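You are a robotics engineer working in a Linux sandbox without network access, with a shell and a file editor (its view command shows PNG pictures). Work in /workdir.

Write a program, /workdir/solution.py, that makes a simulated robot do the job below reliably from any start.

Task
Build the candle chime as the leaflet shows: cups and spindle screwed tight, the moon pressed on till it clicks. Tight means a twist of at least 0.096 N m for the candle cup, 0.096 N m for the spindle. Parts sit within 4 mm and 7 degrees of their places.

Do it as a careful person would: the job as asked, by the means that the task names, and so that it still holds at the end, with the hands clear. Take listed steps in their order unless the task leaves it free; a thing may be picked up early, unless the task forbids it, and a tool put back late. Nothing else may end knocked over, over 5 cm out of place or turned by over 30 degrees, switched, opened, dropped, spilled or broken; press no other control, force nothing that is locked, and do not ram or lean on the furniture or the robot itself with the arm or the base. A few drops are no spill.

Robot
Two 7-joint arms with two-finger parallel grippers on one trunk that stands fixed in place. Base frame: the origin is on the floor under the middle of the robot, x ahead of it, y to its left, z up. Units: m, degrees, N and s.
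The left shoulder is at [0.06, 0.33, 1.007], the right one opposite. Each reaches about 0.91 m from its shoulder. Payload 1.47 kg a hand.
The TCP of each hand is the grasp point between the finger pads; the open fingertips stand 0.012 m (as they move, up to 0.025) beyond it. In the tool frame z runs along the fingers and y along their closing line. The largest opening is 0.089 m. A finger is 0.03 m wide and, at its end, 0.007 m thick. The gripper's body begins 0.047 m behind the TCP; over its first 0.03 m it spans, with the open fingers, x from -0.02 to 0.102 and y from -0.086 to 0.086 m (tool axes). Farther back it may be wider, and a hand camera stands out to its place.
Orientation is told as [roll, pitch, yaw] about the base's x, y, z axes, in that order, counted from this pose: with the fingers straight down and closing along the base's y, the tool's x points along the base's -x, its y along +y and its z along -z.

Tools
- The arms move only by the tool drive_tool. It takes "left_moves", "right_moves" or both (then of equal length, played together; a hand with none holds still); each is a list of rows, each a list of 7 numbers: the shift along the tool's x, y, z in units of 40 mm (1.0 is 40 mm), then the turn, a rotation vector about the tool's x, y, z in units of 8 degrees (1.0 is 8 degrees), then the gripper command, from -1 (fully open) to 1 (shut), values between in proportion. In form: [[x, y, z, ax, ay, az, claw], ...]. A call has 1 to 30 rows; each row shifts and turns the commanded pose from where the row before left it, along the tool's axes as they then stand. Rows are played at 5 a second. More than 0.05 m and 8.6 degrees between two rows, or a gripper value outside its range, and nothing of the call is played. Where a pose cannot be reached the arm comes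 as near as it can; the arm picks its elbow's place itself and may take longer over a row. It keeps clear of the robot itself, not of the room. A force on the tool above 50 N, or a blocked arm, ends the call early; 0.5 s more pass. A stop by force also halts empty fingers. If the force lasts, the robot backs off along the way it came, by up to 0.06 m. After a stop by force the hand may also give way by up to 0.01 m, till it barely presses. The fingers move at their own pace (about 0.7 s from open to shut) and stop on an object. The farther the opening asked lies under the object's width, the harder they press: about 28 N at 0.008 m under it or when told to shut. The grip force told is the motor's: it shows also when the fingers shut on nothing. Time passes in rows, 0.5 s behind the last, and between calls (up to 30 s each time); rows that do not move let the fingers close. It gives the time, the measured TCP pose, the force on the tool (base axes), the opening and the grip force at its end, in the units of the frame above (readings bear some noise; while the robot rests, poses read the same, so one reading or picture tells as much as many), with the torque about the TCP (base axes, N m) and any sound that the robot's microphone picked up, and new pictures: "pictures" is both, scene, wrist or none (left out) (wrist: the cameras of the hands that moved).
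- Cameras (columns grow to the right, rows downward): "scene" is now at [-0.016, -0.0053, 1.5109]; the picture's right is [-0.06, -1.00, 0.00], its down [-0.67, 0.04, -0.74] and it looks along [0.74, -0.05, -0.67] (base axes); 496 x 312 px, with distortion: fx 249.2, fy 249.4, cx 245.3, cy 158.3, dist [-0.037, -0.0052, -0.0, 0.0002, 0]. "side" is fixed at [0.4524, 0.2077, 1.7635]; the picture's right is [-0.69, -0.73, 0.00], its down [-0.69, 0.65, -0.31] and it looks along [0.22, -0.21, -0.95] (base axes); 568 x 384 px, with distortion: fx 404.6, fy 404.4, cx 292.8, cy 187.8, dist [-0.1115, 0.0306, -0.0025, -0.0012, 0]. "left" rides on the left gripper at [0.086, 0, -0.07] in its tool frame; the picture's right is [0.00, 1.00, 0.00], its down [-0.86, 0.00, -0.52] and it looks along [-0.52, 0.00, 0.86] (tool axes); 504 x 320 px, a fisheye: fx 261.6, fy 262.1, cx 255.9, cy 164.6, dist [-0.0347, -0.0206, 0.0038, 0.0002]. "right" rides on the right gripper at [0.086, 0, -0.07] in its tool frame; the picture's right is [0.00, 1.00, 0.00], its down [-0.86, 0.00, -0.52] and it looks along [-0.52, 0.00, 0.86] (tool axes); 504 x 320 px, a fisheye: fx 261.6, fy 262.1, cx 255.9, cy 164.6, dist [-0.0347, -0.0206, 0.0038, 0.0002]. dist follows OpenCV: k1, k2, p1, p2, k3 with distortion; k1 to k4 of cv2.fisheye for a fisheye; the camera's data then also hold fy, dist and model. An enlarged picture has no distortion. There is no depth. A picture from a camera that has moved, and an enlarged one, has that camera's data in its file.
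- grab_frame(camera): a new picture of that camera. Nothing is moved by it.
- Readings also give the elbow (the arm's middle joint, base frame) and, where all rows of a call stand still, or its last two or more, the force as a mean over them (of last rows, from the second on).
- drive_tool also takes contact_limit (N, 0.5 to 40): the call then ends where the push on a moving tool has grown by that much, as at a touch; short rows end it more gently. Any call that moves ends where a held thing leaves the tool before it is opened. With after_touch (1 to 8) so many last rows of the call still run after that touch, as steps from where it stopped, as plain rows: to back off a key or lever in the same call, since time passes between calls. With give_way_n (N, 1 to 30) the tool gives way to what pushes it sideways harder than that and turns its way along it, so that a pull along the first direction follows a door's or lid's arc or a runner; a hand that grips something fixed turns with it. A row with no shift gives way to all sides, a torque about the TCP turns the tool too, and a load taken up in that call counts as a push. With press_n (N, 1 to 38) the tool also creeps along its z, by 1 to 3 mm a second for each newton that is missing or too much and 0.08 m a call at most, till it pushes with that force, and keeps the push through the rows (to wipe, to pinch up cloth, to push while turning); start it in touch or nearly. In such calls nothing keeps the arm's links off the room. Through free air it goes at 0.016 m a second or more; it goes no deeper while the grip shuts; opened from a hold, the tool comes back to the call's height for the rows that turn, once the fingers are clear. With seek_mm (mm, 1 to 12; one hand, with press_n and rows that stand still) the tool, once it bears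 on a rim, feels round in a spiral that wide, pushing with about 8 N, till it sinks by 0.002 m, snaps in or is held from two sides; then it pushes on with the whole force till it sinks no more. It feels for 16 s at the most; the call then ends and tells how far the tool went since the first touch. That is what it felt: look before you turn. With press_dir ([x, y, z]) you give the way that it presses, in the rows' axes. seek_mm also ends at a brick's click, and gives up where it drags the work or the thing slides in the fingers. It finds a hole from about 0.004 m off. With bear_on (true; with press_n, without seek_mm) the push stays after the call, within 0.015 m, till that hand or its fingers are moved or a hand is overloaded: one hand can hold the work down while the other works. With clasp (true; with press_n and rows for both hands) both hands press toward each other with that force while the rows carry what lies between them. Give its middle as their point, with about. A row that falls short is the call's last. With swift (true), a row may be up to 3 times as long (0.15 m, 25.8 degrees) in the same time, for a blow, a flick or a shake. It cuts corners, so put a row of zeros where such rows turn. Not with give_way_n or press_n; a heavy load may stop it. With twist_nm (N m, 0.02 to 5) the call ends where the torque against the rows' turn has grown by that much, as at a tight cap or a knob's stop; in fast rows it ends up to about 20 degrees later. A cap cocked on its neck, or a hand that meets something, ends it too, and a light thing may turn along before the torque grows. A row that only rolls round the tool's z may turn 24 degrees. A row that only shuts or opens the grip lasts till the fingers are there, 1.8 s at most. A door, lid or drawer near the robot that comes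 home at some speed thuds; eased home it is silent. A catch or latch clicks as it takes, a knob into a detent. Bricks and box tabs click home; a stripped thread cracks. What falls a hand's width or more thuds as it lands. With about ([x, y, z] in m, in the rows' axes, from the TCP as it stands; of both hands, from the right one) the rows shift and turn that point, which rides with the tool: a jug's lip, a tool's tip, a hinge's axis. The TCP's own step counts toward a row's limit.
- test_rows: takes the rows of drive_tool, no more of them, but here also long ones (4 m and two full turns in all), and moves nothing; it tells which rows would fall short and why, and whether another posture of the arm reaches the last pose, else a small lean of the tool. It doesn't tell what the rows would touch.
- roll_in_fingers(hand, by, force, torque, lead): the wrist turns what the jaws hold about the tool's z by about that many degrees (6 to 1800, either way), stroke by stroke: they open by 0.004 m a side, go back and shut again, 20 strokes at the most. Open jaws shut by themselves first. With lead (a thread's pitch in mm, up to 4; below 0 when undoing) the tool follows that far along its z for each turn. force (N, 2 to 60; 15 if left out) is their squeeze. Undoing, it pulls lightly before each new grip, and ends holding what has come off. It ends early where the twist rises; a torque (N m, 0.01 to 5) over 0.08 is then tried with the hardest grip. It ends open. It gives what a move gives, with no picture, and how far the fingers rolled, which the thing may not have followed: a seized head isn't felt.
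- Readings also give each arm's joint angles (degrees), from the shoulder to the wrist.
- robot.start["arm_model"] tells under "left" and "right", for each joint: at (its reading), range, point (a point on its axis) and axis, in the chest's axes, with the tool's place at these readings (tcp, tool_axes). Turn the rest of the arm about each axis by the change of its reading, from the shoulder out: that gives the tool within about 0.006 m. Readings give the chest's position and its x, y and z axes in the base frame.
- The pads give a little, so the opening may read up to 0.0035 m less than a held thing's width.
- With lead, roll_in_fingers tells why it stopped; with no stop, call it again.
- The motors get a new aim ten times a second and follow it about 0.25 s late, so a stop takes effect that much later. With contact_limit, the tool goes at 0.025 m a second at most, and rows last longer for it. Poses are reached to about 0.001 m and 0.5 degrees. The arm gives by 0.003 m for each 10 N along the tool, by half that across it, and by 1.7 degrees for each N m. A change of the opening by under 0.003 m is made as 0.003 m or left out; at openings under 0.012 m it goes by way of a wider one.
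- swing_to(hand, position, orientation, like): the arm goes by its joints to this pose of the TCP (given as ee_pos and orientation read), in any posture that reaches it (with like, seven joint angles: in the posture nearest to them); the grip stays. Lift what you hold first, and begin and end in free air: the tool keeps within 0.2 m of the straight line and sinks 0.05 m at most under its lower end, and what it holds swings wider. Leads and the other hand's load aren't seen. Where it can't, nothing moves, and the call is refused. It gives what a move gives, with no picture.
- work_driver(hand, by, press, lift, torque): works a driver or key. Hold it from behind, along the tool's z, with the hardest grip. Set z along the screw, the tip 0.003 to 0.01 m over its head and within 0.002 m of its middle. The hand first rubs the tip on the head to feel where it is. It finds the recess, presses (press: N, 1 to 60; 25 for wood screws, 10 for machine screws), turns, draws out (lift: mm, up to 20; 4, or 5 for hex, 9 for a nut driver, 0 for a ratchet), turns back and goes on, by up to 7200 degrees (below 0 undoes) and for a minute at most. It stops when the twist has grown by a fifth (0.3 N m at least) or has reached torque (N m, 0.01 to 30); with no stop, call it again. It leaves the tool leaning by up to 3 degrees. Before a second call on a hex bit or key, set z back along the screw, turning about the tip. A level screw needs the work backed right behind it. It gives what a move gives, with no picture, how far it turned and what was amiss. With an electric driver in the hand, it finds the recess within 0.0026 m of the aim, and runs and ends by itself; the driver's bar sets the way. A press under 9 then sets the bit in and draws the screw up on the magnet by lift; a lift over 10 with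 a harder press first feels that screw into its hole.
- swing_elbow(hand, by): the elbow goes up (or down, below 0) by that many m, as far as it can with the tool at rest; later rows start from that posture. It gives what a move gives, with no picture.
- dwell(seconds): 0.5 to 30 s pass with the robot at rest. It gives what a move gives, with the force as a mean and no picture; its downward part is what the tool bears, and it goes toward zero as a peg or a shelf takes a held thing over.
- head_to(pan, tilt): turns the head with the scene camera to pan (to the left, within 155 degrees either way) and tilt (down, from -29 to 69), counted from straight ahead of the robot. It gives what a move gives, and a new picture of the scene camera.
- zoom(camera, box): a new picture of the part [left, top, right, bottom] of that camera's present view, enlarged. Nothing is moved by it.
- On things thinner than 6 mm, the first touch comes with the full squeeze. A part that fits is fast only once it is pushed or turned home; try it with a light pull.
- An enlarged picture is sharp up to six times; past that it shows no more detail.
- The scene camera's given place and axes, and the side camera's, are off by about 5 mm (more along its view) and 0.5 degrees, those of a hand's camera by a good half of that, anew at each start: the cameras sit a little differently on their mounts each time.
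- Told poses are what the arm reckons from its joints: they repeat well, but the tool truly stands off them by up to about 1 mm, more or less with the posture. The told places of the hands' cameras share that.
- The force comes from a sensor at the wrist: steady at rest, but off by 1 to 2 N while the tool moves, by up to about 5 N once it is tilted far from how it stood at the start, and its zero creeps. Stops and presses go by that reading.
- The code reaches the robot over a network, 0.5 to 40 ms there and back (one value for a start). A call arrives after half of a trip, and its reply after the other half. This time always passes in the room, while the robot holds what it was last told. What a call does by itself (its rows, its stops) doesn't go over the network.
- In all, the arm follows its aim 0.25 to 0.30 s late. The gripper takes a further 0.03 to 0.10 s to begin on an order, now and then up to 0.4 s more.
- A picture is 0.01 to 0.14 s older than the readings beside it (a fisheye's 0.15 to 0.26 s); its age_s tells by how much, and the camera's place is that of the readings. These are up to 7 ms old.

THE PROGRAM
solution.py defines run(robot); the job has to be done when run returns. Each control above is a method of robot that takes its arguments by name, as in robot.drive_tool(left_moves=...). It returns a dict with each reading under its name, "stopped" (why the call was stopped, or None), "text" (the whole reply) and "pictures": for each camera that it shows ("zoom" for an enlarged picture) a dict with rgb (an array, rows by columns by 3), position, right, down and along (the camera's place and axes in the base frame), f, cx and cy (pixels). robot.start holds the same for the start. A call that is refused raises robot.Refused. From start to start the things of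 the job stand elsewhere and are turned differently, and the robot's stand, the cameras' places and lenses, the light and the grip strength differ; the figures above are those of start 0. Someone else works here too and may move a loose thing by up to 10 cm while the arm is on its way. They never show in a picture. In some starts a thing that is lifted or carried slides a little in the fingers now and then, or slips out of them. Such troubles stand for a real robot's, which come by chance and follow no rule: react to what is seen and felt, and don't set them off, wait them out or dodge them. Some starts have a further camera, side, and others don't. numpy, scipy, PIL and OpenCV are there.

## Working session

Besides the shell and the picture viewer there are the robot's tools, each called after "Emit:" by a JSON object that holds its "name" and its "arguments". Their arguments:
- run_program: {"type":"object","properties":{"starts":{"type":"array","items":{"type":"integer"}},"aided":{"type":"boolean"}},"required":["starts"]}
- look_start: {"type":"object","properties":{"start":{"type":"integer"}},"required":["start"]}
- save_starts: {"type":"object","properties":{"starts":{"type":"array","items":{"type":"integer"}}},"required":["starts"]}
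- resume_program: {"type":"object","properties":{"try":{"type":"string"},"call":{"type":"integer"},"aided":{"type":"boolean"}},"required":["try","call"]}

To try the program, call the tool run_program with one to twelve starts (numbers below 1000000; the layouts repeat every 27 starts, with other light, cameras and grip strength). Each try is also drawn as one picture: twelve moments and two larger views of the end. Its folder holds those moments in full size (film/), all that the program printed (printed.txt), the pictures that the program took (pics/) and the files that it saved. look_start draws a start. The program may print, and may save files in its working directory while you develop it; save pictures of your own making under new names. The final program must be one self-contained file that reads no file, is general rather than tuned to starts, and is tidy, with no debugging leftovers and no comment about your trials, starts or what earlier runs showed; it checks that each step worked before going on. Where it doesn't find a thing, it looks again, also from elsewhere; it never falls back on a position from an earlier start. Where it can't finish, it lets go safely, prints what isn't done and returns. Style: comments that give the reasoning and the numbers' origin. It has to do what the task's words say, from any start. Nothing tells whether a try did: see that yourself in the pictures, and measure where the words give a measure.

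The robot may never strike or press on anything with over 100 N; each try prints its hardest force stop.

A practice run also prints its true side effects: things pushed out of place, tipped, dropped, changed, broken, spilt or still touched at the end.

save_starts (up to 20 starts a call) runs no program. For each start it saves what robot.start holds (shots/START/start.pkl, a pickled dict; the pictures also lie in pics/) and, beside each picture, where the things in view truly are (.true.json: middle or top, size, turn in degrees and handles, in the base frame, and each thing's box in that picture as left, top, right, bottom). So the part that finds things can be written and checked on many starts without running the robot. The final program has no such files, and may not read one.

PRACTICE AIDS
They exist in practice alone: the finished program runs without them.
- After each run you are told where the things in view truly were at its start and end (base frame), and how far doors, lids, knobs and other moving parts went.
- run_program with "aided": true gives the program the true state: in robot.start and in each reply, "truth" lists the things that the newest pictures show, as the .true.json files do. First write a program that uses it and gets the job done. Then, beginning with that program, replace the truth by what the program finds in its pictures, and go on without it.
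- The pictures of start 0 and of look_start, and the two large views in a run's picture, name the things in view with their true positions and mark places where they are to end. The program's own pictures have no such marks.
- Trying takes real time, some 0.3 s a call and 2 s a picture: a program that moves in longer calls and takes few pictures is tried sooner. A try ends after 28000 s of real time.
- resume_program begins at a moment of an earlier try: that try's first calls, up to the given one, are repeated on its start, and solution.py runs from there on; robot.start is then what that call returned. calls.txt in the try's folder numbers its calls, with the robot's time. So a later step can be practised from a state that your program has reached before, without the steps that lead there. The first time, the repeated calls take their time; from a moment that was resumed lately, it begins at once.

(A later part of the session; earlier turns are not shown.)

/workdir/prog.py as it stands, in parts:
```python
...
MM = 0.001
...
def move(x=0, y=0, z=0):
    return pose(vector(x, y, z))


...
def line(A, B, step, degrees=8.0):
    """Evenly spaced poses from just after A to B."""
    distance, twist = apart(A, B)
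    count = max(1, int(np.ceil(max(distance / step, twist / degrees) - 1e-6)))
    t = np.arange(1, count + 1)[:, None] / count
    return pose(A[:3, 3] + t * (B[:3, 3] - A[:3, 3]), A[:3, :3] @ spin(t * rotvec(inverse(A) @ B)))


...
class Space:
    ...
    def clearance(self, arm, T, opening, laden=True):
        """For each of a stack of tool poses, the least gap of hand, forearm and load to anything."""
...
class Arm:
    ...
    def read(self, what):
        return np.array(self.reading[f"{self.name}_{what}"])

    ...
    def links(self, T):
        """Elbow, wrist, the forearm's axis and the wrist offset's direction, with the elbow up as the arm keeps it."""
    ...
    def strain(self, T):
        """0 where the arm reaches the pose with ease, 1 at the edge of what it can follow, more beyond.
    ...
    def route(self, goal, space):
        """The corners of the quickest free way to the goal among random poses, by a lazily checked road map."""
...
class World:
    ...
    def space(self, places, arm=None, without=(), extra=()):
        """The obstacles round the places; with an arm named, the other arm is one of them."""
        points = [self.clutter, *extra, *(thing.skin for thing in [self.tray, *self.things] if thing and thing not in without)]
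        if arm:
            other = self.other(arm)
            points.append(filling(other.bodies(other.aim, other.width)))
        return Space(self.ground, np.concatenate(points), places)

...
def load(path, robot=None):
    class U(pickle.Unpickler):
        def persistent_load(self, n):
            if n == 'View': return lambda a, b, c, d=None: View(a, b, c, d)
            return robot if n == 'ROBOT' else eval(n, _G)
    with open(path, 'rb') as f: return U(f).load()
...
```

View /workdir/o.png

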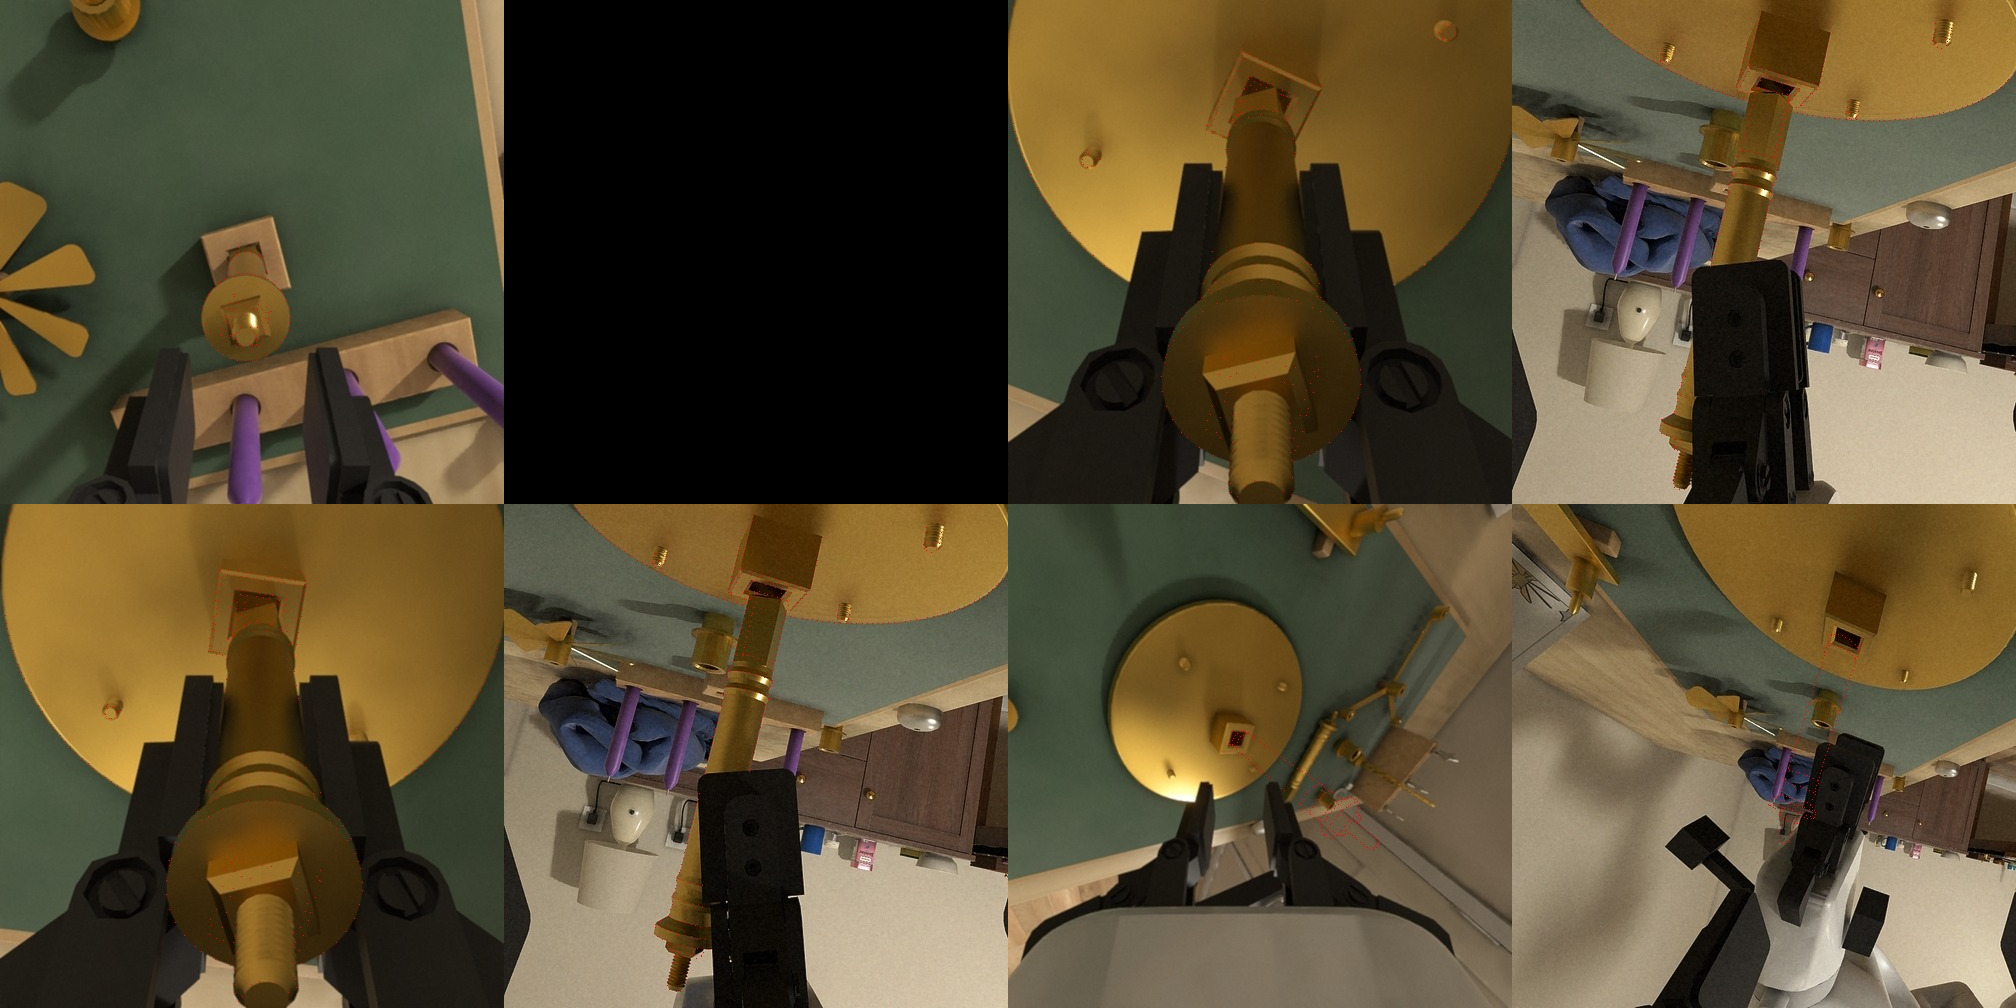

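```bash
cd /workdir; ls runs/023_start5/*.pk | tr '\n' ' '; cat > r1.py <<'E'
from prog import *
job,steps=load(sys.argv[1]) if (sys:=__import__('sys')) else 0
for a in job.arms:
    print(a.name,a.aim[:3,3],'z',a.aim[:3,2],'x',a.aim[:3,0],a.read('joint angles'),'elbow',a.read('elbow'),a.links(a.aim)[0],'wrist',a.links(a.aim)[1],'strain',a.strain(a.aim[None]))
    sp=job.space([a.aim[:3,3]],a); sp0=job.space([a.aim[:3,3]])
    print(' clearance',sp.clearance(a,a.aim[None],a.width)/MM,'without other',sp0.clearance(a,a.aim[None],a.width)/MM)
    for nm,T in (('up',move(z=np.arange(1,9)*.02)@a.aim),('back',a.aim@move(z=-np.arange(1,9)*.02)),('out',move(y=np.sign(a.shoulder[1])*np.arange(1,9)*.02)@a.aim),('home',line(a.aim,a.home,.04))):
        print(' ',nm,(sp.clearance(a,T,a.width)/MM).round(),a.strain(T))
    print(' routes',[a.route(a.home,sp) is not None for _ in range(4)])
E
OMP_NUM_THREADS=1 python r1.py runs/023_start5/c*_111.pk;  OMP_NUM_THREADS=1 python r1.py runs/023_start0/c*_58.pk; cd runs/023_start2; grep -n '' log.txt | sed -n '/fit moon/,$p' | grep '##' | cut -c1-220 | awk 'NR<48'; sed -n 207,218p log.txt | cut -c1-330
```

```text
runs/023_start5/c10_111.pk runs/023_start5/c11_88.pk runs/023_start5/c12_64.pk runs/023_start5/c13_37.pk runs/023_start5/m0040.pk runs/023_start5/m0043.pk runs/023_start5/m0046.pk runs/023_start5/m0054.pk runs/023_start5/m0057.pk runs/023_start5/m0064.pk runs/023_start5/m0066.pk runs/023_start5/m0070.pk runs/023_start5/m0078.pk runs/023_start5/m0081.pk runs/023_start5/m0088.pk runs/023_start5/m0090.pk runs/023_start5/m0094.pk runs/023_start5/m0102.pk runs/023_start5/m0105.pk runs/023_start5/m0111.pk left [ 0.58 -0.07  0.87] z [ 0.98 -0.17 -0.15] x [ 0.11 -0.19  0.97] [  40.5   33.     8.3  116.6 -135.2   61.   145.3] elbow [0.21 0.19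 1.22] [0.2  0.18 1.23] wrist [ 0.36 -0.    0.97] strain [0.37]
 clearance [24.74] without other [34.84]
  up [ 22.  18.  11.   5.  -3. -17. -21. -24.] [0.3  0.23 0.2  0.16 0.12 0.07 0.02 0.  ]
  back [26. 31. 38. 43. 53. 63. 67. 75.] [0.39 0.41 0.42 0.42 0.43 0.43 0.43 0.42]
  out [19. 20.  5.  8. 11. 15. 20. 24.] [0.45 0.53 0.6  0.67 0.74 0.81 0.87 0.97]
  home [  2. -15. -21. -22.  -3.  10.  17.  47.  83. 110. 131. 148. 163.] [0.29 0.17 0.58 1.12 1.5  1.57 1.55 1.05 0.59 0.44 0.12 0.   0.  ]
 routes [False, False, False, False]
right [ 0.66 -0.02  0.96] z [ 0.56 -0.25 -0.79] x [ 0.72 -0.33  0.61] [ 39.5  27.2  -5.2  90.6 -40.4  48.8  83.2] elbow [ 0.2  -0.22  1.24] [ 0.21 -0.23  1.24] wrist [ 0.48 -0.03  1.15] strain [0.]
 clearance [11.96] without other [11.96]
  up [13. 14. 14. 21. 37. 52. 68. 84.] [0.   0.   0.   0.   0.   0.   0.02 0.24]
  back [14. 21. 29. 38. 42. 49. 50. 55.] [0. 0. 0. 0. 0. 0. 0. 0.]
  out [-3. -2.  8. 10. 17. 28. 36. 43.] [0.   0.   0.   0.   0.   0.06 0.16 0.26]
  home [  1.  17.  34.  46.  67.  77. 105. 129. 155. 164.] [0. 0. 0. 0. 0. 0. 0. 0. 0. 0.]
 routes [True, True, True, True]
left [ 0.66 -0.03  0.89] z [ 0.36 -0.11 -0.93] x [ 0.88 -0.28  0.38] [ 14.4  37.3  22.4  87.4 -29.1  38.4  32.1] elbow [0.27 0.26 1.21] [0.24 0.22 1.22] wrist [0.52 0.04 1.09] strain [0.25]
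 clearance [3.01] without other [3.01]
  up [  9.  19.  37.  56.  74.  93. 111. 122.] [0.11 0.   0.   0.   0.   0.   0.   0.19]
  back [10. 22. 42. 62. 82. 90. 98. 98.] [0.17 0.08 0.   0.   0.   0.   0.   0.  ]
  out [ 4. 10. 18. 35. 46. 56. 64. 65.] [0.34 0.42 0.49 0.55 0.61 0.66 0.7  0.74]
  home [ 12.  33.  60.  67.  80.  70.  88. 105. 121. 136. 150. 163.] [0.16 0.03 0.   0.   0.   0.   0.   0.   0.   0.   0.   0.  ]
 routes [True, True, True, True]
right [ 0.51 -0.03  0.81] z [ 0.88  0.05 -0.48] x [0.34 0.64 0.69] [   1.    27.6   43.3  135.1 -128.3   56.9  107.2] elbow [ 0.23 -0.29  1.25] [ 0.17 -0.22  1.26] wrist [ 0.33 -0.07  0.99] strain [0.]
 clearance [24.31] without other [24.31]
  up [ 39.  31.  19.   8.  -5. -16. -22. -23.] [0.   0.   0.08 0.15 0.23 0.29 0.35 0.4 ]
  back [34. 44. 53. 58. 58. 58. 58. 58.] [0.   0.   0.   0.   0.   0.12 0.5  0.88]
  out [24. 24. 24. 24. 14.  6.  4.  6.] [0.11 0.22 0.33 0.45 0.58 0.71 0.85 0.99]
  home [ 27.  13.   6.   8.  28.  56.  65.  76. 108. 131. 145. 161.] [0.27 0.71 1.1  1.35 1.39 1.16 0.72 0.67 0.47 0.13 0.   0.  ]
 routes [True, True, True, True]
586:## ======== fit moon t 941.6 wall 1415
589:## recognise moon 0.25 [-0.94  0.34 -0.1 ] 0.25 [-0.94  0.34 -0.1 ]
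590:## refind moon 0.86 [ 578.11 -278.29  754.21] tilt 95.9
591:## plan moon right w 14 cost 5.3 lean -44 head [-20. 169.] centre [0.  0.  7.2] op 22
596:## refind moon 0.72 [ 577.54 -279.01  755.58] tilt 95.4
601:## TROUBLE the moon has left the fingers
620:## recognise moon 0.38 [-0.96  0.26 -0.06] 0.38 [-0.95  0.31 -0.09]
621:## refind moon 0.86 [ 578.73 -281.34  753.96] tilt 95.1
622:## plan moon left w 14 cost 8.9 lean -39 head [-19. 103.] centre [0.  0.  8.2] op 20
623:## plan moon
624:## plan moon left w 14 cost 7.1 lean -38 head [-19. -19.] centre [0.  0.  7.4] op 19
625:## plan moon right w 2.3 cost 4.4 lean 65 head [90. 90.] centre [-7.3  0.  36.9] op 13
626:## plan moon
627:## plan moon
632:## refind moon 0.84 [ 578.63 -281.59  753.56] tilt 95.5
641:## measure {'base': (0.0, 0), 'column': (0.0, 0), 'spindl': (0.65, 109), 'moon': (0.77, 426)} base [692.23  10.01 749.94] 0.7 ('held', array([-0.5,  0.2, -0.7, -0.3,  1. ,  0.2]), np.float64(0.8)) obs [array([ 0.5, -
645:## measure {'base': (0.0, 0), 'column': (0.0, 0), 'spindl': (0.64, 107), 'moon': (0.75, 425)} base [692.34   9.35 750.01] 0.7 ('held', array([-0.5,  0.1, -0.7, -0.3,  1. ,  0.2]), np.float64(0.9)) obs [array([ 0.8, -
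649:## seated 1.6 4.0
653:## measure {'base': (0.0, 0), 'column': (0.0, 0), 'spindl': (0.27, 116)} base [692.16   9.77 750.47] 0.7 obs [array([-0.8, -0.1, -0.3])]
654:## TROUBLE the spindle is no longer where it was seen
659:## measure {'base': (0.73, 39), 'column': (0.0, 0), 'spindl': (0.38, 148)} base [691.15   9.48 750.24] -0.0 obs [array([-0.3,  0.3,  0. ])]
660:## check moon 0.76 [1.16 0.1  2.72] [ -0.4  -0.1 -64.7]
661:## ======== align moon t 1096.5 wall 1643
677:## plan moon right w 14 cost 0.5 lean 27 head [-2. 64.] centre [0.  0.  7.7] op 30
681:## measure {'base': (0.93, 104), 'column': (0.0, 0), 'spindl': (0.44, 6), 'moon': (0.79, 214)} base [691.39  10.32 748.9 ] 0.3 obs []
687:## measure {'base': (0.95, 95), 'column': (0.0, 0), 'spindl': (0.82, 10), 'moon': (0.76, 214)} base [692.05  11.22 749.29] 0.3 obs []
688:## ======== press moon t 1139.0 wall 1691
692:## measure {'base': (0.0, 0), 'column': (0.67, 30), 'spindl': (0.82, 8), 'moon': (0.0, 0)} base [693.29  10.67 749.31] 0.3 obs []
697:## press [ 685.6   12.7 1051.9] [-0.09  0.1   2.45] 0
699:## press [ 685.7   12.7 1051.8] [-0.12  0.11  3.69] 0
701:## press [ 685.4   12.8 1051.7] [-0.04  0.09  4.66] 0
703:## press [ 685.8   12.9 1051.7] [-0.08  0.08  5.71] 0
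705:## press [ 685.2   13.  1051.6] [-0.05  0.07  6.67] 0
707:## press [ 685.8   13.2 1051.6] [-0.12  0.04  7.74] 0
709:## press [ 685.5   13.6 1051.4] [-0.06 -0.03  8.66] 0
711:## press [ 685.9   13.1 1051.4] [-0.19 -0.05  9.62] 0
713:## press [ 685.8   13.3 1051.3] [-0.17 -0.02 10.49] 0
715:## press [ 685.9   13.5 1051.3] [-0.16 -0.02 11.44] 0
717:## press [ 686.    13.8 1051.2] [-0.13 -0.06 12.39] 0
719:## press [ 686.2   12.9 1051.2] [-0.19  0.03 13.32] 0
721:## press [ 686.6   13.4 1051.1] [-0.25  0.04 14.24] 0
723:## press [ 686.7   13.4 1051.1] [-0.23  0.03 14.38] 0
725:## press [ 686.3   13.3 1050.1] [-0.23  0.16 15.42] 0
728:## TROUBLE the moon does not click
746:## measure {'base': (0.0, 0), 'column': (0.66, 30), 'spindl': (0.64, 5), 'moon': (0.0, 0)} base [693.69  10.42 749.35] 0.3 obs []
751:## press [ 686.    11.3 1050.7] [0.15 0.14 2.33] 0
753:## press [ 686.2   11.4 1050.7] [0.1  0.11 3.6 ] 0
164 t 332.0 r 14  p [0.5894, -0.3945, 1.0493] F [0.5, -0.8, -0.4] T [0.1, 0.08, 0.0] w 0.03 j [14, 11, -23, 90, 5, 79, -10]  
165 t 333.0 l 1  p [0.7796, 0.0851, 0.8188] F [0.3, 0.08, -0.14] T [-0.02, -0.01, -0.01] w 0.022 j [9, 54, 10, 72, 21, 32, -13]  
166 t 338.8 l 26  p [0.7944, 0.0589, 0.8384] F [0.83, -0.5, -0.25] T [0.05, 0.01, 0.06] w 0.022 j [15, 54, 11, 71, -48, 29, -122]  
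167 zoom {'camera': 'left', 'box': [78, 61, 296, 272]}
## refind bell bar 0.83 [836.57   9.26 776.31] tilt 0.4
168 t 339.8 l 1  p [0.8003, 0.0589, 0.8343] F [0.2, -0.2, -0.3] T [0.0, -0.02, 0.05] w 0.022 j [15, 55, 11, 68, -47, 30, -123]  
169 t 342.8 l 12 {'contact_limit': 5} p [0.8274, 0.0606, 0.7956] F [0.2, -0.1, -0.4] T [0.01, -0.04, 0.04] w 0.022 j [15, 66, 11, 55, -46, 31, -127]  
170 t 343.8 l 1  p [0.8275, 0.0607, 0.7961] F [0.13, 0.11, -0.44] T [-0.03, -0.04, 0.01] w 0.0104 j [15, 66, 11, 55, -46, 31, -127]  
171 t 344.9 l 3  p [0.8287, 0.0611, 0.8113] F [0.3, -0.1, -1.6] T [0.08, -0.03, 0.03] w 0.0104 j [15, 65, 12, 56, -45, 32, -128]  
172 t 348.1 r 10  p [0.6448, -0.0628, 0.8669] F [1.1, -0.9, -0.9] T [0.17, 0.04, 0.16] w 0.03 j [16, 28, 1, 110, 92, 38, -83]  
173 t 349.7 l 13  p [0.7549, 0.1184, 0.905] F [0.4, -0.2, -0.1] T [0.01, 0.03, 0.04] w 0.0 j [7, 36, 14, 90, -47, 26, -124] stopped in row 4 (left hand): the held thing left the tool; the commanded pose is now the measured one 
## TROUBLE the bell bar has left the fingers
```

```bash
cd /workdir/runs/023_start2; grep -n "left the tool" log.txt | cut -c100-600; grep -n '' log.txt | sed -n '/753:/,$p' | grep '## press\|## TROU' | cut -c1-120 | awk 'NR%3==0 || /TROU/' ; sed -n 596,601p log.txt | cut -c1-200; awk '{ if (length($0)>215 && $0 !~ /^##/) print substr($0,length($0)-120)}' log.txt | sort | uniq -c | sort -rn | head -5 | cut -c1-200; grep -h "" ../0*/log.txt | grep -io ".\{30\}\(sound\|thud\|heard\|microph\).\{40\}" | head
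```

```text
, 36, 14, 90, -47, 26, -124] stopped in row 4 (left hand): the held thing left the tool; the commanded pose is now the measured one 
 [42, 23, -31, 131, -121, 24, 151] stopped in row 3 (right hand): the held thing left the tool; the commanded pose is now the measured one 
757:## press [ 686.9   11.5 1050.7] [0.05 0.04 5.44] 0
763:## press [ 686.4   12.1 1050.4] [0.04 0.08 8.04] 0
769:## press [ 687.1   12.  1050.4] [-0.07  0.05 10.84] 0
775:## press [ 687.5   11.4 1050.5] [-0.07 -0.03 13.44] 0
782:## TROUBLE the moon does not click
802:## TROUBLE the moon is no longer where it was seen
822:## TROUBLE the moon is no longer where it was seen
845:## press [ 683.5    9.4 1050.8] [0.08 0.12 2.37] 0
851:## press [ 683.6    9.2 1050.8] [0.02 0.06 5.48] 0
857:## press [ 683.4    9.5 1050.7] [0.07 0.03 8.36] 0
863:## press [ 683.8    9.5 1050.6] [-0.06 -0.17 11.24] 0
869:## press [ 683.8    9.2 1050.6] [-0.09 -0.11 14.17] 0
876:## TROUBLE the moon does not click
## refind moon 0.72 [ 577.54 -279.01  755.58] tilt 95.4
441 t 981.8 r 1  p [0.548, -0.2633, 0.808] F [1.4, -1.2, -0.4] T [0.11, 0.09, 0.09] w 0.022 j [47, 16, -32, 138, -116, 27, 147]  
442 t 984.7 r 12 {'contact_limit': 5} p [0.5817, -0.278, 0.7791] F [1.4, -1.3, -0.4] T [0.12, 0.09, 0.09] w 0.022 j [41, 26, -30, 130, -123, 24, 154]  
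443 t 985.7 r 1  p [0.5816, -0.2789, 0.779] F [1.37, -1.18, -0.31] T [0.12, 0.09, 0.09] w 0.0137 j [41, 26, -30, 130, -123, 24, 155]  
444 t 986.9 r 3  p [0.5817, -0.2782, 0.7938] F [1.4, -1.2, -0.5] T [0.11, 0.08, 0.09] w 0.004 j [42, 23, -31, 131, -121, 24, 151] stopped in row 3 (right hand): the held thing left the tool; the comma
## TROUBLE the moon has left the fingers
     15 the force on the tool changed by as much as was asked; the commanded pose now lies on the row's line, as far along as th 
      3 : the force on the tool changed by as much as was asked; the commanded pose now lies on the row's line, as far along as  
      1 70, -111] stopped in row 3 (right hand): the torque grew by the amount asked; the commanded pose is now the measured one 
      1 1, 42, 42] stopped in row 6 (left hand): the torque grew by the amount asked; the commanded pose is now the measured one 
      1 1, 33, -4] stopped in row 9 (left hand): the torque grew by the amount asked; the commanded pose is now the measured one 
```

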